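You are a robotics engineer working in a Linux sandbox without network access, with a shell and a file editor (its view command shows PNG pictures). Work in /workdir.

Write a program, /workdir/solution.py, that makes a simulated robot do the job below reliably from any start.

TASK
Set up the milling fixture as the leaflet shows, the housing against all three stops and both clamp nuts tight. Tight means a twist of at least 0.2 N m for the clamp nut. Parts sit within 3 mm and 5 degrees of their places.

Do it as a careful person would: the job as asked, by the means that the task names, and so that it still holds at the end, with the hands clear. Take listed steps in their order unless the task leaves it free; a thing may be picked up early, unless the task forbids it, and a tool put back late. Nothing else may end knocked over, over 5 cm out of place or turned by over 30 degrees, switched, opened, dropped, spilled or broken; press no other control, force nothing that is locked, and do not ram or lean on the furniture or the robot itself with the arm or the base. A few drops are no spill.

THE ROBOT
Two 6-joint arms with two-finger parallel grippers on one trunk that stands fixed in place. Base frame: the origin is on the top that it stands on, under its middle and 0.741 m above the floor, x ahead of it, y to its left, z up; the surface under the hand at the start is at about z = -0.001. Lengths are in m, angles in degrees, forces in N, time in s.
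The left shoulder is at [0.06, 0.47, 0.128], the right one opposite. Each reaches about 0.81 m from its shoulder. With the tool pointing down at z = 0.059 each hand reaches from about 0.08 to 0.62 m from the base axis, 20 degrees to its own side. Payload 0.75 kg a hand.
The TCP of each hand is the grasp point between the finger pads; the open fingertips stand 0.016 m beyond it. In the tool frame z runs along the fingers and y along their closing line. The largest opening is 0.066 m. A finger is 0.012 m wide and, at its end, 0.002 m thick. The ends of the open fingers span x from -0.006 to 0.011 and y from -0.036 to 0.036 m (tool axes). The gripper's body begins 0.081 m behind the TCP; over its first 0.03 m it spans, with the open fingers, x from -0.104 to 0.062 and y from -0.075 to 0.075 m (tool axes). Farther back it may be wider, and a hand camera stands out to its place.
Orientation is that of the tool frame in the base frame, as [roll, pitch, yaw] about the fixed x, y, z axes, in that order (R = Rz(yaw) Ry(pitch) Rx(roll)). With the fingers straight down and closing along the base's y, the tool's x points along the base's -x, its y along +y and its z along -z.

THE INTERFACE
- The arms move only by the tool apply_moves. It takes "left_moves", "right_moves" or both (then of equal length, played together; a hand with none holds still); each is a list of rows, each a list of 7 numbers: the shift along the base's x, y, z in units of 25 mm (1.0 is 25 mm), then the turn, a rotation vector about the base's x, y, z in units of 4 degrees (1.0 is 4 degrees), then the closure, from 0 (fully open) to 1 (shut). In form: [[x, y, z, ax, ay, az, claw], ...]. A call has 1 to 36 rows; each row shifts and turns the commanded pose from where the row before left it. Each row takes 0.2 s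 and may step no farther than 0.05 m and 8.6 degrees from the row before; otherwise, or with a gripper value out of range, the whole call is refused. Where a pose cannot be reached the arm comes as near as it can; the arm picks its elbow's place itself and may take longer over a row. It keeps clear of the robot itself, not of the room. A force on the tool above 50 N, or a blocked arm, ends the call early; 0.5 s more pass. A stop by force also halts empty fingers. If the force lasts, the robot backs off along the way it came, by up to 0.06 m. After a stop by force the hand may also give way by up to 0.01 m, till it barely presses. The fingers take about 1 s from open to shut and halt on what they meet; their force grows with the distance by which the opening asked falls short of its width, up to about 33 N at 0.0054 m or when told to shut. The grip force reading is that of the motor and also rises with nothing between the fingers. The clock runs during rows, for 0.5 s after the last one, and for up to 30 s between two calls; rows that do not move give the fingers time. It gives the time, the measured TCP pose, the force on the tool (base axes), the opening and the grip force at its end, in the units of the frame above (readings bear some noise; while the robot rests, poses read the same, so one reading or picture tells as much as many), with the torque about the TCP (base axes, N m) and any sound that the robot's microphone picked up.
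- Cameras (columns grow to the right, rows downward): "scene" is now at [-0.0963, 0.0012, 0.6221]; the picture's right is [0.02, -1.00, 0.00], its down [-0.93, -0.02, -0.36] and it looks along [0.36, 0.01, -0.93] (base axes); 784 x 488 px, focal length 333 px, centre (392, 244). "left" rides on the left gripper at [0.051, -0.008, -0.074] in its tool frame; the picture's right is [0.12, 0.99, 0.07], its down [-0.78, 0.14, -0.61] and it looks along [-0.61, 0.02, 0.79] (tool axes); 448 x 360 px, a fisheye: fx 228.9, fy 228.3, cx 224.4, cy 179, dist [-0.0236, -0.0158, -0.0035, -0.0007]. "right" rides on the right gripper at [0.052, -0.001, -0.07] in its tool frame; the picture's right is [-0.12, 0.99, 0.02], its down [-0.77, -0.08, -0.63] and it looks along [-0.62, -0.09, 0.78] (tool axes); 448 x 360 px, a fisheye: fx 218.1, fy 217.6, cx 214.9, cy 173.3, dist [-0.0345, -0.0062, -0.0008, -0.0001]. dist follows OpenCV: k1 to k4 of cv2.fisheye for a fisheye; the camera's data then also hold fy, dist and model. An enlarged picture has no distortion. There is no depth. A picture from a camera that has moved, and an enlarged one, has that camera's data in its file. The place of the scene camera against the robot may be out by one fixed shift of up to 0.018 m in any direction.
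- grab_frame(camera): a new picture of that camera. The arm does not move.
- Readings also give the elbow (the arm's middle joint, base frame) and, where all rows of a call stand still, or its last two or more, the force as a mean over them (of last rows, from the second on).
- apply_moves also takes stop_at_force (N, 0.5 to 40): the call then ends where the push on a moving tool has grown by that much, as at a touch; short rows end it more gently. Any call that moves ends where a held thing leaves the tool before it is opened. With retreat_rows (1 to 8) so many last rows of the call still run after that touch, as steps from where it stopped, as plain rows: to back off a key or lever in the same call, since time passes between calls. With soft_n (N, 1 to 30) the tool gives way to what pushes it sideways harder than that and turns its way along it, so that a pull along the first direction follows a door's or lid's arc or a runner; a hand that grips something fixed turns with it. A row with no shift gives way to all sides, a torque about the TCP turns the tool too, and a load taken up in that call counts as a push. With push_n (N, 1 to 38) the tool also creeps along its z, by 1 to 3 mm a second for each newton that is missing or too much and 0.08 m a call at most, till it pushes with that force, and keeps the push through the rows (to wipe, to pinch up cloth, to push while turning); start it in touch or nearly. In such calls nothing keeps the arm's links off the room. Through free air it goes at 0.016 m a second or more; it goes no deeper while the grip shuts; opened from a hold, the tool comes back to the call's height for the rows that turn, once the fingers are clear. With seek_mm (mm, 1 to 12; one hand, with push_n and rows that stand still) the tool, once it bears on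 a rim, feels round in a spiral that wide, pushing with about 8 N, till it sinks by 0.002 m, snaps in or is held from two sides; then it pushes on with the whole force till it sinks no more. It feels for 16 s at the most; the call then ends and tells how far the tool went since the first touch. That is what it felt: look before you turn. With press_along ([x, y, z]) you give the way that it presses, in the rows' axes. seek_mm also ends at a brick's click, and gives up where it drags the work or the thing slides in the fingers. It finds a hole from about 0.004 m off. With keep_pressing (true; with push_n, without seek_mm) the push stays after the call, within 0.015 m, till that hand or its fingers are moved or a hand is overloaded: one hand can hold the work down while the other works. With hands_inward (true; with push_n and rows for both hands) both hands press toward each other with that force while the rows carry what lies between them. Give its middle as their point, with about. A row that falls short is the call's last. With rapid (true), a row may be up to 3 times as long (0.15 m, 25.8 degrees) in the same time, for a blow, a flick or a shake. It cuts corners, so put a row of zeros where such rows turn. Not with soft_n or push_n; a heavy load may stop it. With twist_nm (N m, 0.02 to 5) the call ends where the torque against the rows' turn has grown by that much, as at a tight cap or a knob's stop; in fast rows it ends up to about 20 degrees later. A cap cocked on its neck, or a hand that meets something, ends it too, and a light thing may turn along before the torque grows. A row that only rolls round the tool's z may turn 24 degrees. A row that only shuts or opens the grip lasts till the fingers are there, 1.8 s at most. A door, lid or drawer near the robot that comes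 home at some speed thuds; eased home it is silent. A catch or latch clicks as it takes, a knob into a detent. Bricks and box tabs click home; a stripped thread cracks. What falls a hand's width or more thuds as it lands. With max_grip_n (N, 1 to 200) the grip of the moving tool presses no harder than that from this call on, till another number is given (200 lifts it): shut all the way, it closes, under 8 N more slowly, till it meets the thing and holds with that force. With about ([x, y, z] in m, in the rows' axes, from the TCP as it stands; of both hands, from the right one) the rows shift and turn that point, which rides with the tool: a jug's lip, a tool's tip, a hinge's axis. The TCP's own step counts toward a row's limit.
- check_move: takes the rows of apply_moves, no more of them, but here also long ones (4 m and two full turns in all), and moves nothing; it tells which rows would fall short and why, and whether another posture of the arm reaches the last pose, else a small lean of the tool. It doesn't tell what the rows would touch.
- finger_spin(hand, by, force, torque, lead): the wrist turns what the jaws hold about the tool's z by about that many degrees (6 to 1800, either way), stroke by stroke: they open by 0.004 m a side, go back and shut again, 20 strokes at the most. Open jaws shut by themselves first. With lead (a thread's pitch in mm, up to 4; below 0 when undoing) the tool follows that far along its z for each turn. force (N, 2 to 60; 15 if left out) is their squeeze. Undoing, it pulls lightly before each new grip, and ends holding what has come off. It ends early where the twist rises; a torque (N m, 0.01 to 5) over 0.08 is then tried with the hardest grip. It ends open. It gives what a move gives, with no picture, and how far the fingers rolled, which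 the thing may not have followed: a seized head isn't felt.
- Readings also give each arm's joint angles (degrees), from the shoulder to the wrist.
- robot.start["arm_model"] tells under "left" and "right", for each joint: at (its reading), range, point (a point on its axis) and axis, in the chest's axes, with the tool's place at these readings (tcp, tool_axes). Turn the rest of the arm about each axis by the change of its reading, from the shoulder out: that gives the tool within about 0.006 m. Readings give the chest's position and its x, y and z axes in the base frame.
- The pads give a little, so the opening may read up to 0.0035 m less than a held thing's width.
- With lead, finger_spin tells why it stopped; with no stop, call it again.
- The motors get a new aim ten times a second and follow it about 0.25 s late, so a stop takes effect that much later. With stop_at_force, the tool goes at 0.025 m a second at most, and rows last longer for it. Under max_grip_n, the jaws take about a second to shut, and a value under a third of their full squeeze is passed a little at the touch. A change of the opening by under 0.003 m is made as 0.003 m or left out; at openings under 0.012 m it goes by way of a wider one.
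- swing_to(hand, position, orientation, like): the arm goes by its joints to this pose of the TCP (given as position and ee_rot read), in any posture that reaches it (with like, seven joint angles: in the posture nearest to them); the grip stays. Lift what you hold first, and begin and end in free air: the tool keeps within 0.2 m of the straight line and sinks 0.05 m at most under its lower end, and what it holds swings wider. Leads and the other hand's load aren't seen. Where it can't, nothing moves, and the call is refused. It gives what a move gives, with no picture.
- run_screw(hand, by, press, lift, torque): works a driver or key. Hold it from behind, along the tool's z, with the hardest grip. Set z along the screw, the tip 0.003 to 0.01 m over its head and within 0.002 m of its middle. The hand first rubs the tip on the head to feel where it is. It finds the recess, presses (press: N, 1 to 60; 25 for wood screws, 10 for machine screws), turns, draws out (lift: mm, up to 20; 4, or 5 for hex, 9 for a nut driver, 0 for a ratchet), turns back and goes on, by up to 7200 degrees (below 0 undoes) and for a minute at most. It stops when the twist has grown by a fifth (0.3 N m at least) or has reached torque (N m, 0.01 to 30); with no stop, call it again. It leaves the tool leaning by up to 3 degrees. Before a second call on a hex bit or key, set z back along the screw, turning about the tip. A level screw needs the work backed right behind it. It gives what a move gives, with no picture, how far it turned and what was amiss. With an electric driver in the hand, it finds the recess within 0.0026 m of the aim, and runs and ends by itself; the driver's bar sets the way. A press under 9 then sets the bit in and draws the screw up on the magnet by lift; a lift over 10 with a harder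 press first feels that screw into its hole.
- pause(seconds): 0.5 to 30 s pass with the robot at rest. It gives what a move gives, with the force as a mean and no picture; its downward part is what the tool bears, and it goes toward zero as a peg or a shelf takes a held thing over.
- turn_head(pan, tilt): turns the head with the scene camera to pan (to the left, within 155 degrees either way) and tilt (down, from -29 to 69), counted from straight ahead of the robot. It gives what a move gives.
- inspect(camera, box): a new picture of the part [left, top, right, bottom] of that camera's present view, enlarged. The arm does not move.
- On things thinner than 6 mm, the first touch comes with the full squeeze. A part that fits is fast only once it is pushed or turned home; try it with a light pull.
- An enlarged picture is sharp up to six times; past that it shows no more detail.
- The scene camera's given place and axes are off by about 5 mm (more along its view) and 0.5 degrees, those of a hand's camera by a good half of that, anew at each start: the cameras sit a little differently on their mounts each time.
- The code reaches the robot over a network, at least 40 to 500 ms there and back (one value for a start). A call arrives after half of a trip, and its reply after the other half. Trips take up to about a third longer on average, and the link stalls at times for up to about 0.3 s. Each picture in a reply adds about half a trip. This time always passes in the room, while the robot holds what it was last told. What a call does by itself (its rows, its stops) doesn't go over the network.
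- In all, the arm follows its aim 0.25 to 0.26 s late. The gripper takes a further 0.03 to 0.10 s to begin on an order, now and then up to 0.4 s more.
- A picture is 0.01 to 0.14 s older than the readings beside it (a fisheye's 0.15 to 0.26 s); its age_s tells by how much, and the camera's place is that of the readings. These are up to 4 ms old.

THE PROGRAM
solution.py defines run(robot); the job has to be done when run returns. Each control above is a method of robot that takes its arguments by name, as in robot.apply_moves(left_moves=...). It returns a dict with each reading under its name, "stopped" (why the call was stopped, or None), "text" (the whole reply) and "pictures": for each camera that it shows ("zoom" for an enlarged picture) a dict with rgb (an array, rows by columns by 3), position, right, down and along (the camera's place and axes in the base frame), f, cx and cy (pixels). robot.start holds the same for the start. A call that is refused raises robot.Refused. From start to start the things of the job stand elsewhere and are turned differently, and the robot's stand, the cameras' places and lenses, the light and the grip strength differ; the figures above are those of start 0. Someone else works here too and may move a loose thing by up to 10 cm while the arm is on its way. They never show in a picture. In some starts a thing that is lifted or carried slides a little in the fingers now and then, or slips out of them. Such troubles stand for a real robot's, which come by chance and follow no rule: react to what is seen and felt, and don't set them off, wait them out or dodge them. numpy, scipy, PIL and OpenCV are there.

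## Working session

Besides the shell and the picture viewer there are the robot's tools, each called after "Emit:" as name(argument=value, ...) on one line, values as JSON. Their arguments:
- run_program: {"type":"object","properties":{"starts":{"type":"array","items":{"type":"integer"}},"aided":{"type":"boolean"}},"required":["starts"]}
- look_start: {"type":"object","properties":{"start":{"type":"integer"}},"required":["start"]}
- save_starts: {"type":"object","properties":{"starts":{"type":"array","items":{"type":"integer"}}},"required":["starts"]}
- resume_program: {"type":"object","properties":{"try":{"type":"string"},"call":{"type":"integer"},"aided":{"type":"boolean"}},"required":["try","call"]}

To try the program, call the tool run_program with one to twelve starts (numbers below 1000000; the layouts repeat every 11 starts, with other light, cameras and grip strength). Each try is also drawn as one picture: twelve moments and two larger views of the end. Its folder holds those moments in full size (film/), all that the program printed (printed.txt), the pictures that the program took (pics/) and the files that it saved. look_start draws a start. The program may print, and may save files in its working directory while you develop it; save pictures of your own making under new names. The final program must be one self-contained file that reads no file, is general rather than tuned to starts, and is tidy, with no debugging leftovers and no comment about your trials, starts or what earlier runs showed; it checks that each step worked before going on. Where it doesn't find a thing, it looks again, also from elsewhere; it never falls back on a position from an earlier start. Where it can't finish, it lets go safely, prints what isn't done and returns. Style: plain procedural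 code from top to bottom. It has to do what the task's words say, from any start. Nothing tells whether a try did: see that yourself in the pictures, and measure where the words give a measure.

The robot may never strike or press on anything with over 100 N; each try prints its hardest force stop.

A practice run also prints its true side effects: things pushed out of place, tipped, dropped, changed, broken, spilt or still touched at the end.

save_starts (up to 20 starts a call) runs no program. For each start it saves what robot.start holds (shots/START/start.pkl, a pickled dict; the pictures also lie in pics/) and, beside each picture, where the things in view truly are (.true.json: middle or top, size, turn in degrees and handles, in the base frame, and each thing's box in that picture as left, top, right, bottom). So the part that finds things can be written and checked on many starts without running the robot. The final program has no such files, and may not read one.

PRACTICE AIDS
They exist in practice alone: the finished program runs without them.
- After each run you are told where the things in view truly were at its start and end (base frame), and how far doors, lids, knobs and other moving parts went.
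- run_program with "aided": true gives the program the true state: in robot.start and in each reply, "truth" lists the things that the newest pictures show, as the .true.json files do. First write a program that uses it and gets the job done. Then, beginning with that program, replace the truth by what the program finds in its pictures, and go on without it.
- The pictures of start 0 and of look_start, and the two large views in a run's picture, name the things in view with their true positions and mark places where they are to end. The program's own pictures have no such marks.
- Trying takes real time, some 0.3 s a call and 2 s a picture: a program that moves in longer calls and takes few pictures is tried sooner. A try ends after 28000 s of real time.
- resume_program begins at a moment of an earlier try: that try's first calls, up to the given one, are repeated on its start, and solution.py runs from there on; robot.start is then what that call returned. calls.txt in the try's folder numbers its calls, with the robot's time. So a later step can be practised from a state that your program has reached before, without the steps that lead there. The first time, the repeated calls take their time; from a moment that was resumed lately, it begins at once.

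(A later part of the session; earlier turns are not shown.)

```bash
cd /workdir && cat src/e_match.py src/f_world.py src/g_calib.py
```

```text
# ---------------------------------------------------------------- matching shapes to pictures

def hidden(points, eye, around):
    """Which points lie behind one of the bodies around, each a pair of solids and their frame."""
    covered = np.zeros(len(points), bool)
    for solids, frame in around:
        back = inv(frame)
        origin = apply(back, eye)
        sight = apply(back, points) - origin
        for body in solids:
            if not (norm(np.cross(unit(sight), body["middle"] - origin), axis=1) < body["radius"]).any():
                continue
            rate = sight @ body["normals"].T + 1e-9
            crossing = (body["offsets"] - .15 - body["normals"] @ origin) / rate
            enter, leave = np.where(rate < 0, crossing, 0).max(1), np.where(rate > 0, crossing, 1).min(1)
            covered |= np.maximum(enter, 0) < np.minimum(leave, 1)
    return covered


def seen_edges(view, form, frame, others=()):
    """The rows of a shape's edge points that show in a view, and which of them are on its outline."""
    eye = view["pose"][:3, 3]
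    edges = form["edges"]
    sight = unit(apply(inv(frame), eye) - edges[:, :3])
    first, second = (sight * edges[:, 6:9]).sum(1), (sight * edges[:, 9:]).sum(1)
    crease = ((edges[:, 6:9] * edges[:, 9:]).sum(1) < .95) & (np.minimum(first, second) > .1)
    outline = (first > 0) != (second > 0)
    edges, outline = edges[crease | outline], outline[crease | outline]
    free = ~hidden(apply(frame, edges[:, :3]), eye, [(form["solids"], frame), *others])
    return edges[free], outline[free]


def edge_pixels(view, edges, frame):
    """Pixels of edge points and the unit normals of the edges in the picture."""
    pixels = project(view, apply(frame, edges[:, :3]))
    along = unit(project(view, apply(frame, edges[:, :3] + .1 * edges[:, 3:6])) - pixels)
    return pixels, along[:, ::-1] * [1, -1]


def pixels_per_mm(view, point):
    return view["f"] / max(apply(inv(view["pose"]), point)[2], 1)


def gradients(view, blur):
    """Steps of brightness and hue across and down the picture."""
    key = ("gradients", round(blur * 4))
    if key not in view:
        blur = key[1] / 4
        mixed = view["tone"] @ np.float32([[1 / 3, 1.4, 0], [1 / 3, -1.4, 1], [1 / 3, 0, -1]])
        smooth = cv2.GaussianBlur(mixed, (0, 0), blur) * np.float32(np.hypot(blur, 1) * 2.5 / 8)
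        view[key] = cv2.Sobel(smooth, -1, 1, 0), cv2.Sobel(smooth, -1, 0, 1)
    return view[key]


def edge_strength(across, down, normal_x, normal_y):
    """The step across an edge of the given normal, and how surely that is such an edge, from 0 to 1."""
    step = ((across * normal_x + down * normal_y) ** 2).sum(-1)
    whole = (across ** 2 + down ** 2).sum(-1) + 1e-9
    return np.sqrt(step), step / (step + .12 ** 2) * (step / whole) ** 4


def nearest_edges(view, pixels, normals, window, blur):
    """For each edge point the offset to the likeliest edge along its normal, and that edge's strength."""
    offsets = np.linspace(-window, window, 2 * int(window / .5) + 3)
    spots = pixels[:, None] + normals[:, None] * offsets[:, None]
    step, strength = edge_strength(*(sample(g, spots) for g in gradients(view, blur)), *normals.T[:, :, None, None])
    left, middle, right = step[:, :-2], step[:, 1:-1], step[:, 2:]
    strength = strength[:, 1:-1] * (middle > left) * (middle >= right)
    pick = np.arange(len(pixels)), (strength * middle ** .3 * np.exp(-(offsets[1:-1] / window) ** 2)).argmax(1)
    between = (left - right)[pick] / np.minimum(2 * (left - 2 * middle + right)[pick], -1e-6)
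    return offsets[1:-1][pick[1]] + np.clip(between, -1, 1) * (offsets[1] - offsets[0]), strength[pick]


def refine(sights, form, guess, scale, freedom, window):
    """Fit a shape's edges to pairs of a view and the bodies that may hide it.

    The columns of freedom are the shifts and turns, in the shape's frame, that are to be expected.
    Gives the pose and the share of its edges that the pictures bear out.
    """
    x, score = np.zeros(freedom.shape[1]), 0.0
    for reach in (window, window, window * .6, window * .4, 0, 0):
        T = guess @ from_vector(freedom @ x)
        terms = []
        for view, others in sights:
            edges, outline = seen_edges(view, form, scaled(T, scale), others)
            pixels, normals = edge_pixels(view, edges, scaled(T, scale))
            inside = in_picture(view, pixels, 3)
            if inside.sum() < 12:
                continue
            edges, outline, pixels, normals = edges[inside], outline[inside], pixels[inside], normals[inside]
            zoom = pixels_per_mm(view, apply(T, edges[:, :3].mean(0) * scale))
            fine = max(.9, .3 * zoom)
            span = max(reach * zoom, 2 * fine)
            offsets, strength = nearest_edges(view, pixels, normals, span, max(.7, .14 * zoom))
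            slopes = [((project(view, apply(guess @ from_vector(freedom @ (x + dx)), edges[:, :3] * scale)) - pixels)
                       * normals).sum(1) / .01 for dx in np.eye(len(x)) * .01]
            terms.append(np.c_[np.transpose(slopes) / fine, offsets / fine, strength, np.where(outline, 1, .4),
                               np.full(len(pixels), .35 * span / fine)])
        if not terms:
            return T, 0.0
        terms = np.concatenate(terms)
        slopes, (offsets, strength, worth, limit) = terms[:, :-4], terms[:, -4:].T
        change = np.zeros(len(x))
        for _ in range(6):
            weights = strength * worth / (1 + ((slopes @ change - offsets) / limit) ** 2) ** 2 * .5
            change = np.linalg.solve((slopes.T * weights) @ slopes + np.eye(len(x)), (slopes.T * weights) @ offsets - x)
        x += change
        score = np.average(strength * np.exp(-(slopes @ change - offsets) ** 2 / 2), weights=worth)
    return guess @ from_vector(freedom @ x), score


def edge_maps(view, shrink):
    """Widened edge strengths for eight directions in the picture made smaller."""
    key = ("maps", shrink)
    if key not in view:
        across, down = (cv2.resize(g, None, fx=1 / shrink, fy=1 / shrink, interpolation=cv2.INTER_LINEAR)
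                        for g in gradients(view, .7 * shrink))
        maps = [edge_strength(across, down, *np.float32(rot_z(22.5 * i)[:2, 0]))[1] for i in range(8)]
        view[key] = np.array([np.pad(cv2.blur(cv2.dilate(m, np.ones((3, 3))), (3, 3)) - .7 * cv2.blur(m, (13, 13)), 1)
                              for m in maps])
    return view[key]


def sweep(view, form, frame, others, shifts, cell):
    """Rough scores of a shape at many shifts from its frame."""
    edges, outline = seen_edges(view, form, frame, others)
    edges = np.concatenate([edges[outline], edges[~outline][::2]])
    if len(edges) < 12:
        return np.zeros(len(shifts))
    edges = edges[np.linspace(0, len(edges) - 1, min(len(edges), 70)).astype(int)]
    normals = edge_pixels(view, edges, frame)[1]
    direction = np.round(np.arctan2(normals[:, 1], normals[:, 0]) * 8 / np.pi).astype(int) % 8
    shrink = max(1, round(cell * pixels_per_mm(view, frame[:3, 3]) / 2))
    maps = edge_maps(view, shrink)
    pixels = (project(view, apply(frame, edges[:, :3]) + shifts[:, None]) + .5) / shrink + 1
    column, row = np.clip(pixels, 0, np.array(maps.shape[:0:-1]) - 1).astype(int).transpose(2, 0, 1)
    return maps[direction, row, column].mean(1)


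def on_a_top(T, spread, turn, height=0.0, tilt=0.0):
    """The freedom of a thing that lies on something: it may slide and turn, and little else."""
    back = T[:3, :3].T
    return np.kron(np.eye(2), back) * [spread, spread, height, tilt, tilt, turn]
# ---------------------------------------------------------------- what stands where

def placed(job, kind, T):
    return SHAPES[kind]["solids"], scaled(T, job["scale"])


def bodies(job, without=None, racks=True):
    """Everything that is known to stand in the room, as pairs of solids and their frame."""
    held = [arm["held"] for arm in job["arms"]]
    things = [thing for thing in job["things"] if not any(thing is other for other in (without, *held))]
    return ([placed(job, thing["kind"], thing["pose"]) for thing in things] + job["racks"] * racks
            + [placed(job, "plate", job["plate"]), (MAST, pose())]
            + [(ARM_FOOT, pose(arm["shoulder"] * [1, 1, 0])) for arm in job["arms"]])


def distances(points, solids, frame):
    """About how far each point lies outside a body, up to 30 mm."""
    local, gaps = apply(inv(frame), points), np.full(len(points), 30.0)
    for body in solids:
        near = ((local - body["middle"]) ** 2).sum(1) < (body["radius"] + 30) ** 2
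        if near.any():
            gaps[near] = np.minimum(gaps[near], (local[near] @ body["normals"].T - body["offsets"]).max(1))
    return gaps


def lattice(outlines, counts):
    """Points all through a body between oblong outlines."""
    a, b, c = (t.reshape(-1, 1) for t in np.meshgrid(*(np.linspace(0, 1, n) for n in counts)))
    layers = [o[0] + a * (o[1] - o[0]) + b * (o[3] - o[0]) for o in outlines]
    return np.concatenate([low + c * (high - low) for low, high in zip(layers, layers[1:])])


FINGER_POINTS = np.r_[lattice(FINGER_END, (5, 3, 9)), lattice(FINGER_ROOT, (6, 3, 4))]
HAND_POINTS = np.concatenate([lattice(part, (6, 6, 3)) for part in HAND])


def hand_gaps(job, T, width, around):
    """The room between the hand at T and the table and each body, less a margin that grows behind the fingertips."""
    finger = FINGER_POINTS + [0, width / 2, 0]
    points = np.r_[finger, finger * [1, -1, 1], HAND_POINTS]
    margin, points = .5 + .05 * (FINGERTIPS[2] - points[:, 2]), apply(T, points)
    return np.array([(gaps - margin).min() for gaps in
                     [points[:, 2] - job["table"], apply(inv(job["arms"][1]["wall"]), points)[:, 1] + 15]
                     + [distances(points, *body) for body in around]])


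def clearance(job, T, width):
    return hand_gaps(job, T, width, bodies(job)).min()


def tumbled(pitch=0, spin=0):
    return rot_y(pitch) @ rot_z(spin)


def seat_pose(job, seat):
    """A seat is a place in the plate's frame with a turn about z; one on the table also tells the part's tumble."""
    return job["plate"] @ pose(np.array(seat[:3]) * job["scale"], rot_z(seat[3]) @ tumbled(*seat[4:]))


def on_the_table(seat):
    return len(seat) > 4


def upright(T):
    return T[2, 2] > .9


def shows_turn(form, T):
    return not form["round"] or abs(T[2, 2]) < .9


def resting_freedom(form, T, spread, turn, height=0.0):
    """The freedom of a part at rest; the slope of one that leans is open too."""
    leaning = np.abs(T[2, :3]).max() < .98
    return on_a_top(T, spread, turn * shows_turn(form, T), height + leaning, 6 * leaning)


def floor_under(T):
    """What hides the pegs of a part that stands upright at T."""
    return [(FLOOR, T)] if upright(T) else []


def middle_of(job, kind, T):
    return apply(T, SHAPES[kind]["middle"] * job["scale"])


def resting_height(kind, tumble):
    return -(SHAPES[kind]["corners"] @ tumbled(*tumble)[2]).min()


def open_steps(job):
    return [step for step in STEPS if not any(thing["done"] and thing["seat"] == step[1] for thing in job["things"])]


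def lacking(job):
    """The kinds of which not all parts have been found."""
    known = [thing["kind"] for thing in job["things"]]
    return [kind for kind in dict(STEPS) if known.count(kind) < sum(step[0] == kind for step in STEPS)]
# ---------------------------------------------------------------- measuring the robot against the plate

# Views of the plate: wrist roll, tilt outward, tilt sideways, distance of the camera.
CALIBRATION_VIEWS = ((0, 35, 0, 300), (-70, 20, 18, 240), (-150, 5, 0, 200), (-75, 0, 0, 190), (0, -5, 0, 190),
                     (75, 0, 0, 190), (150, 5, 0, 200), (70, 20, -18, 240), (0, 5, 0, 290))


def adjust(job):
    """Fit the plate's pose and size and the errors of both arms and all cameras to what has been seen.

    Gives the misfit, which is about 1 or less when all agrees.
    """
    arms = job["arms"]
    spread = np.r_[50, 50, 8, 20, .08, 11, 11, 12, .6, .6, .6, ERROR_SPREAD, ERROR_SPREAD]

    def unpack(x):
        y = x * spread
        plate = pose([*job["first plate"][:2, 3] + y[:2], PLATE_HEIGHT - 3 + y[2]],
                     rot_z(heading(job["first plate"][:, 0]) + y[3]))
        return plate, 1 + y[4], given_camera(job["lens"]) @ from_vector(y[5:11]), y[11:].reshape(2, -1)

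    def misfit(x):
        plate, scale, camera, errors = unpack(x)
        terms = [x, job["sight"][1] @ to_vector(job["sight"][0] @ inv(resized(inv(plate) @ camera, 1 / scale)))]
        for arm, own in zip(arms, errors):
            seat = from_vector(own[18:]) @ arm["mount"]
            terms += [(apply(seat, tip) - FINGERTIPS) / .25 for tip in arm["fingertips seen"]]
            for q, seen, weight in arm["sights"]:
                expected = resized(inv(plate) @ true_pose(arm, q, own) @ seat, 1 / scale)
                terms.append(weight @ to_vector(seen @ inv(expected)))
        return np.concatenate(terms)

    fit = least_squares(misfit, job.get("fit", np.zeros(len(spread))), max_nfev=5, method="dogbox", x_scale=10)
    job["fit"] = fit.x
    job["plate"], job["scale"], job["camera"], errors = unpack(fit.x)
    job["table"] = job["plate"][2, 3] - PLATE_HEIGHT * job["scale"]
    for arm, own in zip(arms, errors):
        arm["errors"] = own
    DBG["fit"] = fit  #DBG
    log("adjust rms", np.sqrt(np.mean(fit.fun[len(spread):] ** 2)), "max", np.abs(fit.fun[len(spread):]).max(), "plate", job["plate"][:3, 3], heading(job["plate"][:, 0]), "len", job["scale"] * 280, "table", job["table"])  #DBG
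    return np.sqrt(np.mean(fit.fun[len(spread):] ** 2))


def sight_weight(covariance):
    return np.linalg.cholesky(inv(covariance + np.diag([.3, .3, .25, .06, .06, .05]) ** 2)).T


def look_at_plate(job, arm, roll, outward, sideways, distance):
    """Take the hand to one view of the plate and note where its camera truly is."""
    aim = apply(job["plate"], [-np.sign(arm["shoulder"][1]) * 25, 10, 0])
    turn = rot_z(heading(aim - arm["shoulder"])) @ rot_x(sideways) @ rot_y(180 - outward) @ rot_z(roll)
    gaze = turn @ rot_y(-45 if distance > 250 and outward < 20 else -12)[:, 2]
    goal = pose(aim - gaze * distance - turn @ arm["mount"][:3, 3], turn)
    goal[2, 3] = max(goal[2, 3], 130)
    for _ in range(12):
        if leeway(arm, goal) > 0 and clearance(job, goal, 66) > 15:
            break
        goal = shifted(goal, unit(np.array([250, arm["shoulder"][1] / 2, 200]) - goal[:3, 3]) * 15)
    move(arm, [goal])
    play(arm, [arm["command"]])
    view = hand_view(arm, apply(job["plate"], (HOLES * [1.15, 1.4, 1]) * job["scale"]))
    seen = sight_plate(view, job["plate"], job["scale"])
    trace("calibration view", view["id"], goal[:3, 3], arm["joints"], seen is not None)  #DBG
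    if seen:
        arm["sights"].append((arm["joints"], seen[0], sight_weight(seen[1])))
        arm["grey"] = plate_grey(job, view)


def look_at_fingers(arm):
    """Find the empty fingers in the hand's own picture, which tells how its camera sits."""
    view = dict(hand_view(arm, apply(tool_pose(arm), box_corners((-12, -48, -10), (14, 48, 18)))), pose=arm["mount"])
    form = shape(fingers(arm["width"], [FINGER_END]))
    form["edges"] = form["edges"][form["edges"][:, 2] > -10]
    edges, outline = seen_edges(view, form, pose())
    form["edges"] = edges[outline]
    shifts = np.array(list(itertools.product(np.arange(-13.5, 14, 1.5), repeat=3)))
    guess = pose(shifts[sweep(view, form, pose(), [], shifts, 1.5).argmax()])
    found, score = refine([(view, [])], form, guess, 1, np.eye(6)[:, :3] * 8, 2)
    log("fingers", arm["side"], -found[:3, 3], score)  #DBG
    if score > .5:
        arm["fingertips seen"].append(apply(inv(arm["mount"]) @ found, FINGERTIPS))
```

```bash
cd /workdir && cat src/h_survey.py src/i_plan.py
```

```text
# ---------------------------------------------------------------- finding the parts

def pixel_index(view, points):
    return tuple(np.clip(project(view, points)[:, ::-1] + .5, 0, np.array(view["rgb"].shape[:2]) - 1).astype(int).T)


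def tints(view, points):
    if "tints" not in view:
        view["tints"] = cv2.blur(view["tone"], (5, 5)) @ np.float32([[1 / 3, 1, 0], [1 / 3, -1, 1], [1 / 3, 0, -1]])
    return view["tints"][pixel_index(view, points)]


def has_colour(view, points, colour):
    """Which points show a colour. Where the picture has changed a part may lie that mirrors other things than before."""
    middle, spread = COLOURS[colour]
    changed = view["change"][pixel_index(view, points)] > .12 if "change" in view else 0
    return (np.abs(tints(view, points) - view["grey"] - middle) / spread).max(1) < 1 + 1.2 * changed


def plate_grey(job, view):
    spots = np.array(list(itertools.product(range(-120, 121, 20), (-58, -30, 8, 58), [0])))
    return np.median(tints(view, apply(job["plate"], spots * job["scale"])), axis=0)


def ground(low, high, cell):
    return np.mgrid[low[0]:high[0]:cell, low[1]:high[1]:cell, 0:1].reshape(3, -1).T


def table_views(job):
    """Enlarged pictures of the table from the head, each with the places that it is to be searched at."""
    views = []
    for x, y in itertools.product((-140, 150), (-620, -207, 207)):
        view = scene_view(job, box_corners((x - 30, y - 30, 0), (x + 320, y + 445, 50)))
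        places = ground((x, y), (x + 290, y + 415), 2.5)
        beside_the_mast = (places[:, 0] > 50) | (np.abs(places[:, 1]) > 50)
        change = np.abs(cv2.blur(view["tone"] - job["first tones"].setdefault((x, y), view["tone"]), (5, 5))).max(2)
        views.append(dict(view, places=places[beside_the_mast], grey=job["grey"], change=cv2.blur(change, (7, 7))))
    return views


def search(job, views, kind, rests, around, cell=2.5, most=8):
    """Where a shape may be, in one of the poses that it can rest in. Gives pairs of score and pose, the best first."""
    form, scale = SHAPES[kind], job["scale"]
    rough = []
    for view in views:
        lift = UP * apply(scaled(rests[0], scale), form["middle"])[2]
        free = view["places"][~hidden(view["places"] + lift, view["pose"][:3, 3], around)]
        for rest in rests:
            places = free
            for spot, colour in form["spots"]:
                places = places[has_colour(view, places + apply(scaled(rest, scale), spot), colour)]
            patches = places[:, :2] // (60 * cell) @ [100, 1]
            for near in (places[patches == patch] for patch in np.unique(patches)):
                frame = shifted(rest, near.mean(0))
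                scores = sweep(view, form, scaled(frame, scale), floor_under(frame), near - near.mean(0), cell)
                rough += [(scores[i], shifted(rest, near[i]), view) for i in np.argsort(-scores)[:40] if scores[i] > .15]
    tried, found = [], []
    for _, T, view in sorted(rough, key=lambda entry: -entry[0]):
        if len(tried) < most and all(norm((T - U)[:3, 3]) > .3 * form["size"] or (T * U)[:3, :3].sum() < 2 for U in tried):
            tried.append(T)
            freedom = resting_freedom(form, T, 2 * cell, 5)
            found.append(refine([(view, floor_under(T) + around)], form, T, scale, freedom, 1.5 * cell)[::-1])
    return sorted(found, key=lambda entry: -entry[0])


def resting_poses(job, kind, tumble=(), height=0):
    """A part turned all round at a height over the table or, if it has tumbled, with its lowest spot on the table."""
    corners = SHAPES[kind]["corners"] @ tumbled(*tumble).T
    origin = -corners[corners[:, 2] < corners[:, 2].min() + .1].mean(0) if tumble else UP * height
    T = pose(UP * job["table"] + origin * job["scale"], tumbled(*tumble))
    return [pose(rotation=rot_z(yaw)) @ T for yaw in np.arange(0, 360, 7.5 if shows_turn(SHAPES[kind], T) else 360)]


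def on_top(job, view, lowest=0):
    """A view whose places are raised where a rack, the plate or the housing stands."""
    places = view["places"] + UP * lowest * job["scale"]
    housings = [placed(job, "housing", thing["pose"]) for thing in job["things"] if thing["kind"] == "housing"]
    for solids, frame in [*job["racks"], placed(job, "plate", job["plate"]), *housings]:
        top = apply(frame, solids[0]["corners"])[:, 2].max()
        places[distances(places * [1, 1, 0] + UP * (top - 1), solids[:1], frame) < 0, 2] = top - job["table"]
    return dict(view, places=places)


def seen_at(job, views, kind, T, around=()):
    """How well a part shows close to a pose, and its pose there."""
    view = min(views, key=lambda view: norm(view["places"] - T[:3, 3], axis=1).min())
    freedom = resting_freedom(SHAPES[kind], T, 2, 2)
    return refine([(view, [*floor_under(T), *around])], SHAPES[kind], T, job["scale"], freedom, 2.5)[::-1]


def sightings(job, views, kind, step):
    """Pairs of score and pose for the parts of a kind. Once a step is in hand they may have fallen, or be in its seat."""
    form, around = SHAPES[kind], [body for body in bodies(job, racks=False) if body[0] is not MAST]
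    if not step:
        return search(job, views, kind, resting_poses(job, kind, height=form["pegged"] * RACK_HEIGHT), around)
    raised = [on_top(job, view, resting_height(kind, ())) for view in views]
    finds = search(job, raised, kind, resting_poses(job, kind), around)
    raised = [on_top(job, view) for view in views]
    for tumble in form["tumbles"]:
        rests = resting_poses(job, kind, tumble)
        finds += [(score - (.08 if tumble[0] % 90 else .03), T) for score, T in search(job, raised, kind, rests, around)]
    for height in {"strap": (0, 10), "nut": (0, -3, -6)}.get(kind, [0]) if step[0] == kind else []:
        finds.append(seen_at(job, views, kind, shifted(seat_pose(job, step[1]), UP * height), around))
    return finds


def stands_alone(job, kind, T):
    """Whether a part at T neither cuts into a known thing nor is one of its own kind seen at a wrong height."""
    middle = middle_of(job, kind, T)
    inside = middle + .7 * (np.r_[apply(T, SHAPES[kind]["corners"] * job["scale"]), [middle]] - middle)
    in_line = np.r_[inside, middle + np.outer(np.arange(-32, 33, 4), unit(job["camera"][:3, 3] - middle))]
    return all(distances(in_line if thing["kind"] == kind else inside, *placed(job, thing["kind"], thing["pose"])).min() > 0
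               for thing in job["things"])


def survey(job, views, step=None):
    """Add the lacking parts to the known things, the clearest first."""
    found = []
    for kind in lacking(job):
        for score, T in sightings(job, views, kind, step):
            doubts = sum(norm((T - U)[:3, 3]) < 8 and T[:3, 2] @ U[:3, 2] > .9 for U in job["doubted"])
            found.append((score - .1 * doubts, kind, T))
    for score, kind, T in sorted(found, key=lambda entry: -entry[0]):
        if stands_alone(job, kind, T) and score > .27: trace("survey", kind, score, T[:3, 3], heading(T[:, 1]) - 90, "up", T[2, :3], kind in lacking(job), versus(job, kind, T))  #DBG
        if score > .3 and kind in lacking(job) and stands_alone(job, kind, T):
            job["things"].append({"kind": kind, "pose": T, "seat": None, "done": False, "meant for": step and step[1]})


def find_plate(job):
    """Find the plate again from the head, with whatever is on it by now."""
    def fit(T):
        parts = [placed(job, thing["kind"], T @ inv(here) @ thing["pose"]) for thing in job["things"] if thing["seat"]]
        return refine([(view, parts)], SHAPES["plate"], T, job["scale"], on_a_top(T, 4, 1), 5)

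    here = job["plate"]
    view = scene_view(job, here[:3, 3] + box_corners((-190, -270, 0), (190, 270, 0)))
    fits = [fit(here)]
    log("plate from the head", fits[0][1], (fits[0][0] - here)[:3, 3])  #DBG
    if fits[0][1] < .5:
        view.update(places=ground(here[:2, 3] - 130, here[:2, 3] + 130, 3), grey=job["grey"])
        rests = [pose(UP * here[2, 3], rot_z(turn) @ here[:3, :3]) for turn in range(-50, 51, 2)]
        fits += [fit(T) for _, T in search(job, [view], "plate", rests, [], 3, 3)]
        log("PLATE searched", [(f[1], (f[0] - here)[:3, 3]) for f in fits])  #DBG
    plate, score = max(fits, key=lambda entry: entry[1])
    if score > .35:
        set_plate(job, plate)


def hand_table_views(job):
    """Pictures of the table from the hands, for what the head can't see."""
    views = []
    for y, x in itertools.product((-450, -225, 0, 225, 450), (70, 290)):
        arm, aim = job["arms"][y < 0], np.array([x, y, job["table"]])
        make_way(job, arm)
        goals = [pointing_down(aim + rot_z(yaw) @ [-130, 0, 200], yaw) for yaw in range(0, 360, 30)]
        room = [min(leeway(arm, T), clearance(job, T, WIDEST) - 8, norm((T[:3, 3] - arm["shoulder"])[:2]) - 200) for T in goals]
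        if max(room) > 0 and travel(job, arm, goals[np.argmax(room)]):
            view = hand_view(arm, aim + box_corners((-140, -140, 0), (140, 140, 30)))
            views.append(dict(view, places=ground(aim - 115, aim + 115, 2.5), grey=arm["grey"]))
    return views


def find_leaflet(job):
    view = scene_view(job, np.array([(260, -420, 0), (260, 420, 0), (560, -380, 200), (560, 380, 200)]))
    view.update(places=ground((240, -260), (560, 300), 8), grey=job["grey"])
    rests = [pose(UP * job["table"], rot_z(yaw) * size / job["scale"])
             for yaw in range(-118, -61, 4) for size in np.arange(.91, 1.1, .03)]
    for score, T in search(job, [view], "leaflet", rests, [], 8, 1):
        log("leaflet", score, T[:3, 3], heading(T[:, 0]))  #DBG
        job["things"] = [{"kind": "leaflet", "pose": T, "seat": None, "done": True}]


def find_wall(job):
    """A wall stands a little beyond the table's right edge. Gives its frame, with y into the room."""
    view = scene_view(job, box_corners((150, -850, 0), (480, -430, 0)))
    x, y = np.mgrid[190:430:8, -800:-490:3]
    warmth = tints(view, np.c_[x.ravel(), y.ravel(), np.full(x.size, job["table"])])[:, 1:].sum(1).reshape(x.shape)
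    edge = y[0, ndimage.gaussian_filter1d(warmth, 3, order=1, mode="nearest").argmax(1)]
    slope, offset = theilslopes(edge, x[:, 0])[:2]
    log("wall", offset, slope, np.median(np.abs(edge - offset - slope * x[:, 0])))  #DBG
    return pose((0, min(offset - 45, -590), 0), rot_z(np.arctan(slope) / DEG))


def note_racks(job):
    """The racks lie under the rows of pegged parts."""
    feet = [thing["pose"][:3, 3] for thing in job["things"] if SHAPES[thing["kind"]]["pegged"]]
    for a, b in itertools.combinations(feet, 2):
        length = norm(b - a) / job["scale"]
        if length < 74:
            frame = scaled(pose(a, rot_z(heading(b - a))), job["scale"])
            job["racks"].append(([cuboid(-34, length + 34, -24, 24, -RACK_HEIGHT, 0, 99)], frame))
# ---------------------------------------------------------------- choosing grips and ways

# Leans of the hand against a part's axis, and the further ones that serve to raise a fallen part.
LEANS = [0, -12, 12, -24, 24, -36, 36]
SLANTS = [side * lean for lean in (45, 54, 72, 90, 108, 126, 135, 144, 162) for side in (-1, 1)] + [180]


def lifted_off(job, arm, T, pull):
    """Poses that lead from T up over everything on the table, and by the given distance toward an easy reach."""
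    rise = max(0, job["table"] + (150 if arm["held"] else 125) - apply(T, FINGERTIPS)[2])
    straight = rise
    while straight > 0 and leeway(arm, shifted(T, UP * straight)) < 0:
        straight -= 10
    inward = (arm["shoulder"] - T[:3, 3]) * [1, 1, 0]
    return [shifted(T, UP * max(straight, 0)), shifted(T, UP * rise + unit(inward) * np.clip(norm(inward) - 290, -pull, pull))]


def clear_way(job, arm, goal):
    """The poses on the plainest way to a goal that keeps the hand clear of everything."""
    here, around = tool_pose(arm), bodies(job)
    width = max(arm["width"], WIDEST * (1 - arm["claw"]))

    def room(T):
        return min(hand_gaps(job, T, width, around).min(), 10 * leeway(arm, T) + 25)

    enough, best = min(14, room(here) - 1, room(goal) - 1), (-np.inf, None)
    for pulls in sorted(itertools.product((0, 50, 120, 200), repeat=2), key=sum):
        way = [here, *lifted_off(job, arm, here, pulls[0]), *lifted_off(job, arm, goal, pulls[1])[::-1], goal]
        way = [b for a, b in zip([pose()] + way, way) if np.abs(a - b).max() > .01]
        least = min((room(T) for a, b in zip(way, way[1:]) for T in route(arm, a, b, 30)), default=enough)
        best = max(best, (least, way), key=lambda entry: entry[0])
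        if least >= enough:
            break
    if pulls != (0, 0): trace("travel", pulls, best[0], enough)  #DBG
    return best[1][1:-1]


def travel(job, arm, goal):
    """Take the hand to a pose; where the arm falls short, plan anew from there. Tells whether it arrived."""
    for _ in range(3):
        if move(arm, clear_way(job, arm, goal), 40) and move(arm, [goal], 20, rest=2):
            return True
        if arm["reply"]["stopped"]:
            break
    return False


def park(job, arm):
    if norm((tool_pose(arm) - parking_pose(arm))[:3, 3]) > 40:
        travel(job, arm, parking_pose(arm))


def grip_pose(job, kind, along, lean):
    """The tool in an upright part's frame, closing along its y and leaning about that line."""
    height = SHAPES[kind]["grip_height"] * job["scale"] + 5 * (np.cos(lean * DEG) + abs(np.sin(lean * DEG)))
    return pose((along * job["scale"], 0, height), rot_y(180 + lean)) @ pose(-PADS)


def grips_on(job, kind, fallen):
    """The tool's poses in a part's frame. A fallen part may be taken from all round its waist, and crosswise too."""
    form = SHAPES[kind]
    grips = [grip_pose(job, kind, along, lean) for along in form["grips"] for lean in LEANS]
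    turns = [rot_y(180 + lean) for lean in SLANTS]
    turns += [turn @ rot_y(lean) for turn in form["crosswise"] for lean in ([0] if form["round"] else LEANS + SLANTS)]
    for turn in turns if fallen else []:
        grips.append(pose(UP * (form["waist"] * job["scale"] - 2 * turn[2, 2]), turn) @ pose(-PADS - 2 * UP))
    return grips + [grip @ pose(2 * FINGERTIPS * [1, 0, 0], rot_z(180)) for grip in grips if not form["round"]]


def opening(span, spare):
    return min(WIDEST, span + spare)


def awkwardness(job, arm, T, width, around):
    """What speaks against working at a tool pose: a stretched or folded arm, and things close to the hand."""
    if min(leeway(arm, T), leeway(arm, shifted(T, UP * 45))) < 0:
        return np.inf
    q, gaps = joints_for(arm, T), hand_gaps(job, T, width, around)
    if gaps.min() < 0:
        return np.inf
    failures = sum(norm(to_vector(inv(T) @ U)) < 25 for U in job["failed"])
    return ((np.maximum(0, 12 - gaps) ** 2).sum() / 25 + (max(0, 55 - q[2]) / 15) ** 2 + (max(0, q[2] - 140) / 6) ** 2
            + (q[5] / 150) ** 4 + (q[3] / 40) ** 2 + 6 * failures)


def holds(job, thing, seat, grips):
    """The ways in which either hand can hold a part at a seat or, with no seat given, where it is."""
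    form, T, ways = SHAPES[thing["kind"]], seat_pose(job, seat) if seat else thing["pose"], []
    around = [body for body in bodies(job, thing) if body[0] is MAST or norm((body[1] - T)[:2, 3]) < 400]
    spins = [T @ pose(rotation=rot_z(spin)) for spin in range(0, 360, 15 if form["round"] else 360)]
    for arm, (number, grip), held in itertools.product(job["arms"], enumerate(grips), spins):
        tool = held @ grip
        if abs(tool[2, 1]) > .3 or tool[2, 2] > -.55:
            continue
        span = np.ptp(form["corners"] @ grip[:3, 1]) * job["scale"]
        cost = (awkwardness(job, arm, tool, opening(span, 12), around) + (angle_between(tool[:3, 2], -UP) / 22) ** 2
                + (tool[2, 1] / .12) ** 2 + (apply(grip, PADS)[0] / 12) ** 2)
        if cost < np.inf:
            ways.append({"cost": cost, "arm": arm, "seat": seat, "pose": held, "grip": grip, "span": span,
                         "manner": (arm["side"], number)})
    return ways


def make_way(job, arm):
    for other in job["arms"]:
        if other is not arm:
            park(job, other)


def cramped(job, hold):
    """Ask the robot, once, whether the arm meets its own body at a hold or close to it. Gives that as a cost."""
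    if "cramped" not in hold:
        arm, T = hold["arm"], hold["pose"] @ hold["grip"]
        make_way(job, arm)
        inward = unit((arm["shoulder"] - T[:3, 3]) * [1, 1, 0])
        high, *low = (joints_for(arm, shifted(T, step)) for step in (60 * UP, 40 * UP, -3 * UP, 9 * inward - 6 * UP))
        rows = rows_for(arm, [forward(arm, q - sag(q)) for q in (*np.linspace(arm["joints"], high, 5)[1:], *low)])
        short = arm["robot"].check_move(**{arm["side"] + "_moves": rows})["text"].split("(")[0]
        hold["cramped"] = np.inf if str(len(rows) - 1) in short else 15 * (str(len(rows)) in short)
        if hold["cramped"]: trace("refused", hold["cramped"], T[:3, 3], joints_for(arm, T).round(), short[26:])  #DBG
    return hold["cramped"]


def best_carry(job, starts, ends):
    """The least awkward pair of holds, at the start and at the end, with the same hand and grip."""
    pairs = [(a["cost"] + b["cost"], a, b) for a in starts for b in ends if a["manner"] == b["manner"]]
    best = {"cost": np.inf}
    for cost, a, b in sorted(pairs, key=lambda pair: pair[0]):
        for hold in (a, b):
            cost += cramped(job, hold) if cost < best["cost"] else 0
        if cost < best["cost"]:
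            best = {"cost": cost, "arm": a["arm"], "grip": a["grip"], "seat": b["seat"], "from": a, "to": b}
    return best


def stroke_holds(job, thing, seat):
    """The nearer hand's holds on a nut at its seat, in the order of the longest clockwise stroke that it has room for."""
    def roll(hold):
        return joints_for(arm, hold["pose"] @ hold["grip"])[5]

    arm = min(job["arms"], key=lambda arm: norm(arm["shoulder"] - seat_pose(job, seat)[:3, 3]))
    free = sorted((hold for hold in holds(job, thing, seat, [grip_pose(job, "nut", 0, 0)])
                   if hold["arm"] is arm and abs(roll(hold)) < 160 and cramped(job, hold) < np.inf), key=roll)
    return list(max(np.split(free, np.flatnonzero(np.diff([roll(hold) for hold in free]) > 20) + 1), key=len))


def free_spots(job, thing, y):
    """A few places on the table near the given y that have room for a part, in the plate's frame."""
    spots = ground((60, y - 160), (380, y + 161), 12) + UP * (job["table"] + 5)
    rim = (spots[:, None] + np.r_[ring(SHAPES[thing["kind"]]["size"] / 2, 0)[::2], [[0, 0, 0]]]).reshape(-1, 3)
    room = np.min([distances(rim, *body) for body in bodies(job, thing)], axis=0).reshape(len(spots), -1).min(1)
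    drawback = np.abs(spots[:, 1] - y) / 8 + np.abs(spots[:, 0] - 200) / 20 - room
    chosen = []
    for spot in spots[room > 0][np.argsort(drawback[room > 0])]:
        if len(chosen) < 4 and all(norm(spot - other) > 45 for other in chosen):
            chosen.append(spot)
    return [apply(inv(job["plate"]), spot)[:2] / job["scale"] for spot in chosen]


def stopovers(job, thing):
    """Seats at which a part can be left for another grip or the other hand; a fallen one may be laid down anew."""
    kind, form = thing["kind"], SHAPES[thing["kind"]]
    seats = [(*hole, 0) for hole in HOLES[10:] if form["round"] and form["pegged"]]
    spots, tumbles = free_spots(job, thing, 0), [(0, 0)]
    if not upright(thing["pose"]):
        spots += free_spots(job, thing, 190 * np.sign(thing["pose"][1, 3]))
        tumbles += [tumble for tumble in form["tumbles"] if tumble[0] % 90 == 0]
    for spot, tumble in itertools.product(spots, tumbles):
        yaws = range(0, 360, 45 if shows_turn(form, tumbled(*tumble)) else 360)
        seats += [(*spot, resting_height(kind, tumble) - PLATE_HEIGHT, yaw, *tumble) for yaw in yaws]
    return [seat for seat in seats if all(other["seat"] != seat for other in job["things"])]


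def by_stopovers(job, thing, grips, ends):
    """The holds at all stopovers, each with the cost of the best way on from there to one of the ends."""
    stops = {seat: holds(job, thing, seat, grips) for seat in stopovers(job, thing)}
    between = []
    for _ in range(3):
        togo = {hold["manner"]: hold["cost"] for hold in sorted(ends + between, key=lambda hold: -hold["cost"])}
        between = []
        for seat, ways in stops.items():
            onward = min((hold["cost"] + togo.get(hold["manner"], np.inf) for hold in ways), default=np.inf)
            on_its_pegs = SHAPES[thing["kind"]]["pegged"] and seat[4:] == (0, 0)
            between += [dict(hold, cost=hold["cost"] + onward + 5 + 20 * on_its_pegs) for hold in ways]
    return between


def plan_carry(job, thing, seat):
    """The next carry that takes a part toward its seat, straight or by stopovers; None if there is none."""
    grips = grips_on(job, thing["kind"], not upright(thing["pose"]))
    starts = [arm["hold"] for arm in job["arms"] if arm["held"] is thing] or holds(job, thing, None, grips)
    stroke = stroke_holds(job, thing, seat) if thing["kind"] == "nut" else []
    ends = stroke[:max(1, len(stroke) - 14)] if thing["kind"] == "nut" else holds(job, thing, seat, grips)
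    best = best_carry(job, starts, ends)
    if starts and best["cost"] > 30:
        best = best_carry(job, starts, ends + by_stopovers(job, thing, grips, ends))
    if best["cost"] == np.inf:
        log("NO PLAN", thing["kind"], len(starts), len(ends), thing["pose"][:3, 3], "up", thing["pose"][2, :3])  #DBG
        return None
    back = inv(seat_pose(job, best["seat"]))
    log("plan", thing["kind"], thing["pose"][:3, 3].round(), "up", thing["pose"][2, :3].round(1), "->", np.round(best["seat"]), best["from"]["manner"], "lean %.0f" % angle_between(best["grip"][:3, 2], -UP), "span %.0f" % best["from"]["span"], "cost", best["cost"], *[joints_for(best["arm"], best[k]["pose"] @ best["grip"]).round() for k in ("from", "to")])  #DBG
    return dict(best, spin=back @ best["to"]["pose"], stroke=[back @ hold["pose"] for hold in stroke])
```

```bash
cd /workdir && cat src/j_look.py src/k_handle.py
```

```text
# ---------------------------------------------------------------- close looks from the hand

def own_fingers(arm):
    return fingers(arm["width"], [FINGER_END, FINGER_ROOT]), tool_pose(arm)


def view_of(job, arm, kind, T, margin):
    corners = SHAPES[kind]["corners"] * job["scale"]
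    return hand_view(arm, apply(T, box_corners(corners.min(0) - margin, corners.max(0) + margin)))


def look_at(job, arm, thing, reach):
    """Find a part that rests within reach of where it is believed to be, and note its pose.

    Tells whether it is there, and the way round that it was believed to be.
    """
    def best_fit(T):
        others, rough = [own_fingers(arm), *floor_under(T), *bodies(job, thing, racks=False)], []
        for turn in (-8, -4, 0, 4, 8) if shows_turn(form, T) else [0]:
            U = pose(T[:3, 3], rot_z(turn) @ T[:3, :3])
            scores = sweep(view, form, scaled(U, scale), others, shifts, 1)
            rough.append((scores.max(), shifted(U, shifts[scores.argmax()])))
        U = max(rough, key=lambda entry: entry[0])[1]
        return refine([(view, others)], form, U, scale, resting_freedom(form, U, 2, 3, .4), 1.5)

    form, scale = SHAPES[thing["kind"]], job["scale"]
    view = view_of(job, arm, thing["kind"], thing["pose"], reach * .7)
    shifts, middle = ground((-reach, -reach), (reach + .1, reach + .1), 1), form["middle"] * scale
    found, score = best_fit(thing["pose"])
    log("look", thing["kind"], score, (found - thing["pose"])[:3, 3], wrapped(heading(found[:, 1]) - heading(thing["pose"][:, 1])), versus(job, thing["kind"], found))  #DBG
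    for turn in form["twins"]:
        twin, twin_score = best_fit(thing["pose"] @ pose(middle, turn) @ pose(-middle))
        if twin_score > max(score, .35) + .06:
            log("TWIN", twin_score)  #DBG
            thing["pose"] = twin
            return False
    if score > .35:
        thing["pose"] = found
    else:
        forget(job, thing)
        job["doubted"].append(thing["pose"])
    return score > .35


def forget(job, thing):
    job["things"] = [other for other in job["things"] if other is not thing]


def grip_freedom(grip, shifts, turns):
    """The freedom of a part in the fingers, from its spread along and about the tool's axes."""
    axes, pads = grip[:3, :3], apply(grip, PADS)
    return np.block([[axes, np.cross(pads, axes.T).T * DEG], [0 * axes, axes]]) * np.r_[shifts, turns]


def fit_held(view, others, form, tool, grip, scale):
    """The pose of a part that was in a grip and may have slid down or swung in it, and how well that fits."""
    def best_fit(turns, across, shifts, tilt):
        steps = np.array([x * tool[:3, 0] - z * UP for x in across for z in np.arange(-5, 14, .7)])
        rough = []
        for turn in turns:
            U = tool @ pose(PADS, rot_y(turn)) @ pose(-PADS) @ inv(grip)
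            scores = sweep(view, form, scaled(U, scale), others, steps, .7) - .003 * norm(steps, axis=1)
            rough.append((scores.max(), shifted(U, steps[scores.argmax()])))
        U = max(rough, key=lambda entry: entry[0])[1]
        freedom = np.c_[grip_freedom(inv(U) @ tool, shifts, (.2, tilt, .3 * (not form["round"]))), on_a_top(U, 0, 0, 2)[:, 2]]
        return refine([(view, others)], form, U, scale, freedom, 1.3)

    slid = best_fit([0], [0], (.06, .15, .05), .3)
    swung = best_fit(range(-24, 25, 3), range(-4, 5), (.5, .3, .05), 1)
    loosely = refine([(view, others)], form, slid[0], scale, np.eye(6)[:, :3] * .6, 1.3)[1]
    trace("held", slid[1], loosely, to_vector(inv(tool) @ slid[0] @ grip), "swung", swung[1], to_vector(inv(tool) @ swung[0] @ grip), "SWUNG" * int(swung[1] > max(slid[1] + .12, loosely + .05)))  #DBG
    return swung if swung[1] > max(slid[1] + .12, loosely + .05) else slid


def look_at_held(job, arm, resting=False):
    """See how the part sits in the fingers, before it is lifted or after. Tells whether it is still there."""
    kind, scale = arm["held"]["kind"], job["scale"]
    form = SHAPES[kind]
    view = view_of(job, arm, kind, tool_pose(arm) @ inv(arm["grip"]), 5)
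    tool, others = tool_pose(arm), [own_fingers(arm), *bodies(job)]
    if resting:
        T = tool @ inv(arm["grip"])
        freedom = grip_freedom(arm["grip"], (.6, .5, .1), (.3, .3, 1 - form["round"]))
        T, score = refine([(view, others + floor_under(T))], form, T, scale, freedom, 1.2)
    else:
        T, score = fit_held(view, others, form, tool, arm["grip"], scale)
    log("held", score, to_vector(inv(tool) @ T @ arm["grip"]), versus(job, kind, T))  #DBG
    if score > .3:
        arm["grip"] = inv(T) @ tool
    return score > .3


def set_plate(job, plate):
    for thing in job["things"]:
        if thing["seat"]:
            thing["pose"] = plate @ inv(job["plate"]) @ thing["pose"]
    job["plate"] = plate


def look_at_seat(job, arm, seat):
    """Measure the plate anew from close to a seat. Tells whether it is about where it was."""
    others = [own_fingers(arm)] + [body for body in bodies(job) if body[0] is not SHAPES["plate"]["solids"]]
    if arm["held"]:
        others.append(placed(job, arm["held"]["kind"], tool_pose(arm) @ inv(arm["grip"])))
    view = hand_view(arm, apply(job["plate"], ring(95, 0, *seat[:2]) * job["scale"]))
    plate, score = refine([(view, others)], SHAPES["plate"], job["plate"], job["scale"], on_a_top(job["plate"], 2, .5, .5), 3)
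    log("plate", score, (plate - job["plate"])[:3, 3], heading(plate[:, 0]) - heading(job["plate"][:, 0]), "z", plate[2, 3] - job["table"] - 22 * job["scale"])  #DBG
    if score > .35:
        set_plate(job, plate)
    return score > .35
# ---------------------------------------------------------------- taking and seating a part

OFF_THE_STOPS = np.array([2.5, -2.5, 0])


def holding(arm):
    return -5 < arm["width"] - arm["hold"]["span"] < 2


def back_off(arm, height):
    move(arm, [shifted(tool_pose(arm), UP * 14)], 5, touching=True)
    return move(arm, [shifted(tool_pose(arm), UP * (height - 14))], 15, rest=2)


def depth_of(job, kind, T, tool):
    """How far the fingertips are under the top of a part."""
    return apply(T, SHAPES[kind]["corners"] * job["scale"])[:, 2].max() - apply(tool, FINGERTIPS)[2] + 5 * abs(tool[2, 0])


def near_seat(job, thing, seat):
    return upright(thing["pose"]) and norm((thing["pose"] - seat_pose(job, seat))[:3, 3]) < 12


def approach(job, thing, carry):
    """Take the open hand close over a part and look at it. Tells whether it is there."""
    arm, kind, seat = carry["arm"], thing["kind"], thing["meant for"]
    arm["hold"], thing["pose"] = carry["from"], carry["from"]["pose"]
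    depth = depth_of(job, kind, thing["pose"], thing["pose"] @ carry["grip"])
    arm["claw"] = 1 - opening(arm["hold"]["span"], 14) / WIDEST
    return (travel(job, arm, shifted(thing["pose"] @ carry["grip"], UP * (depth + 30))) and look_at(job, arm, thing, 12)
            and move(arm, [shifted(thing["pose"] @ carry["grip"], UP * (depth + 8))], 10, rest=2)
            and (not near_seat(job, thing, seat) or look_at_seat(job, arm, seat)) and look_at(job, arm, thing, 4))


def take_hold(job, thing, carry):
    """Grip the part under the hand. Tells whether the hand then holds it."""
    arm, kind = carry["arm"], thing["kind"]
    grasp = thing["pose"] @ carry["grip"]
    depth = depth_of(job, kind, thing["pose"], grasp)
    if (settle(arm, shifted(grasp, UP * (depth + 6)), (1.2, 4))
            and move(arm, [shifted(grasp, UP * 2.5)], 5, stop_at_force=18) and settle(arm, grasp, (.8, .9))):
        set_opening(arm, 0)
        log("gripped", arm["width"] - arm["hold"]["span"], to_vector(inv(grasp) @ tool_pose(arm)), arm["force"])  #DBG
    if arm["claw"] < 1 or not holding(arm):
        set_opening(arm, opening(arm["hold"]["span"], 14))
        back_off(arm, depth + 25)
        return False
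    slip = to_vector(inv(grasp) @ tool_pose(arm))
    arm.update(held=thing, grip=carry["grip"] @ from_vector(slip * [1, 0, 1, 0, 1, 0]))
    look_at_held(job, arm, resting=True)
    return True


def lead_ins(job, kind, seat):
    """How high over its seat a part comes level with what guides it, and how high the close fit begins."""
    heights = {"housing": (14, 0), "strap": (STUD_TOP - seat[2], STUD_SHOULDER - seat[2]), "nut": (STUD_TOP - seat[2],) * 2}
    return np.array(heights.get(kind, (SHANK_LENGTH, SHANK_LENGTH))) * job["scale"] * (not on_the_table(seat))


def held_height(arm, goal):
    return (tool_pose(arm) @ inv(arm["grip"]) - goal)[2, 3]


def feel_down(arm, goal, height):
    """Lower the held part till it touches or has sunk to a height over its goal."""
    aim = dipped(arm, tool_pose(arm), 4)
    for _ in range(8):
        aim = dipped(arm, aim, 3)
        moved = move(arm, [aim], 4, touching=True)
        trace("feel", (tool_pose(arm) @ inv(arm["grip"]) - goal)[:3, 3], (tool_pose(arm) - aim)[2, 3], arm["force"])  #DBG
        if not moved or held_height(arm, goal) < height or (tool_pose(arm) - aim)[2, 3] + arm["force"][2] / 2 > 7:
            return


def push_home(arm, goal):
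    """Press a part that has entered straight down to its seat."""
    for beyond in (1.5, 4, 7):
        aim = shifted(tool_pose(arm), -UP * (held_height(arm, goal) + beyond))
        aim[:2, 3] = (aim + goal @ arm["grip"])[:2, 3] / 2
        move(arm, [aim], 4, touching=True, stop_at_force=22)
        trace("home", (tool_pose(arm) @ inv(arm["grip"]) - goal)[:3, 3], arm["force"])  #DBG
        if held_height(arm, goal) < .8:
            return


def bring_down(job, carry):
    """Lift the held part, take it over its seat and lower it there, still in the fingers. Tells whether it went in."""
    arm, seat = carry["arm"], carry["seat"]
    kind = arm["held"]["kind"]
    guide, entry = lead_ins(job, kind, seat)
    spin = shifted(carry["spin"], OFF_THE_STOPS * (kind == "housing"))
    back_off(arm, 30)
    drop_hook(job, arm, 0)  #DBG
    if not (holding(arm) and travel(job, arm, shifted(seat_pose(job, seat) @ spin @ arm["grip"], UP * max(entry + 30, guide + 25)))):
        return False
    drop_hook(job, arm, 1)  #DBG
    for attempt in range(7):
        if not (holding(arm) and look_at_held(job, arm) and (on_the_table(seat) or look_at_seat(job, arm, seat))):
            return False
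        goal = seat_pose(job, seat) @ spin
        if attempt == 0:
            move(arm, [shifted(goal @ arm["grip"], UP * (guide + 10))], 8, rest=2)
            continue
        aside = rot_z(heading(tool_pose(arm)[:, 1]) + (0, 0, 0, 90, 270, 0, 180)[attempt])[:, 0] * (attempt > 2)
        over = dipped(arm, shifted(goal @ arm["grip"], UP * (entry - .5) + aside), -5)
        end = apply(inv(arm["grip"]), -UP * entry * SHAPES[kind]["pegged"])
        if guide > entry:
            settle(arm, shifted(goal @ arm["grip"], UP * (guide + 5)), (.8, 2.5), end)
            move(arm, [shifted(over, UP * 2)], 5, stop_at_force=18)
        settle(arm, over, (.45 if entry else 1, 2.2), end, sunk=7)
        if kind == "nut" and entry:
            feel_down(arm, goal, -NUT_TRAVEL)
            if start_nut(job, carry):
                return holding(arm)
        else:
            feel_down(arm, goal, entry - 3 if entry else -4)
            if entry and held_height(arm, goal) < entry - 2:
                push_home(arm, goal)
            if held_height(arm, goal) < 3.5:
                return holding(arm)
        log("MISSED", attempt, held_height(arm, goal))  #DBG
        move(arm, [shifted(tool_pose(arm), UP * 7), shifted(goal @ arm["grip"], UP * (guide + 10))], 5, rest=2)
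    return False


def press_to_stops(job, arm, seat):
    """Slide the held housing along its pads to the stops, then push it into their corner with the front finger alone."""
    def press(*beyond):
        move(arm, [shifted(goal, job["plate"][:3, :3] @ beyond)], 2, rest=1, touching=True)
        trace("press", to_vector(inv(job["plate"]) @ tool_pose(arm) @ inv(arm["grip"])), arm["force"] @ job["plate"][:3, :3], arm["width"])  #DBG

    goal = seat_pose(job, seat) @ arm["grip"]
    goal[2, 3] = tool_pose(arm)[2, 3]
    press(2, 2, -1.5)
    press(-2.5, 3, -1.5)
    set_opening(arm, opening(arm["hold"]["span"], 6))
    press(-3.5, 7.5, 0)
    press(-3, 0, 0)
    job["presses"] += 1


def let_go(job, arm, kind):
    """Take the strain off the hand, open it and draw it up."""
    here = tool_pose(arm)
    move(arm, [here], touching=True)
    set_opening(arm, opening(arm["hold"]["span"], 11))
    arm["held"] = None
    back_off(arm, depth_of(job, kind, here @ inv(arm["grip"]), here) + 12)


def put_down(job, thing, carry):
    """Seat the held part, let go of it and look at it. Tells whether it is there."""
    arm, seat, kind = carry["arm"], carry["seat"], thing["kind"]
    pressing = kind == "housing" and seat == thing["meant for"]
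    if not (pressing and near_seat(job, thing, seat) or bring_down(job, carry)):
        return False
    if pressing:
        press_to_stops(job, arm, seat)
    let_go(job, arm, kind)
    thing["pose"], thing["seat"] = seat_pose(job, seat), None if on_the_table(seat) else seat
    return (on_the_table(seat) or look_at_seat(job, arm, seat)) and look_at(job, arm, thing, 5)


def put_back(job, arm):
    """Set the held part down where it was taken from."""
    thing = arm["held"]
    goal = thing["pose"] @ arm["grip"]
    if any(travel(job, arm, shifted(goal, UP * 45)) for _ in range(3)):
        settle(arm, shifted(goal, UP * 26), (.6, 3))
    move(arm, [shifted(tool_pose(arm), UP * (goal - tool_pose(arm))[2, 3])], 4, stop_at_force=15)
    let_go(job, arm, thing["kind"])
```

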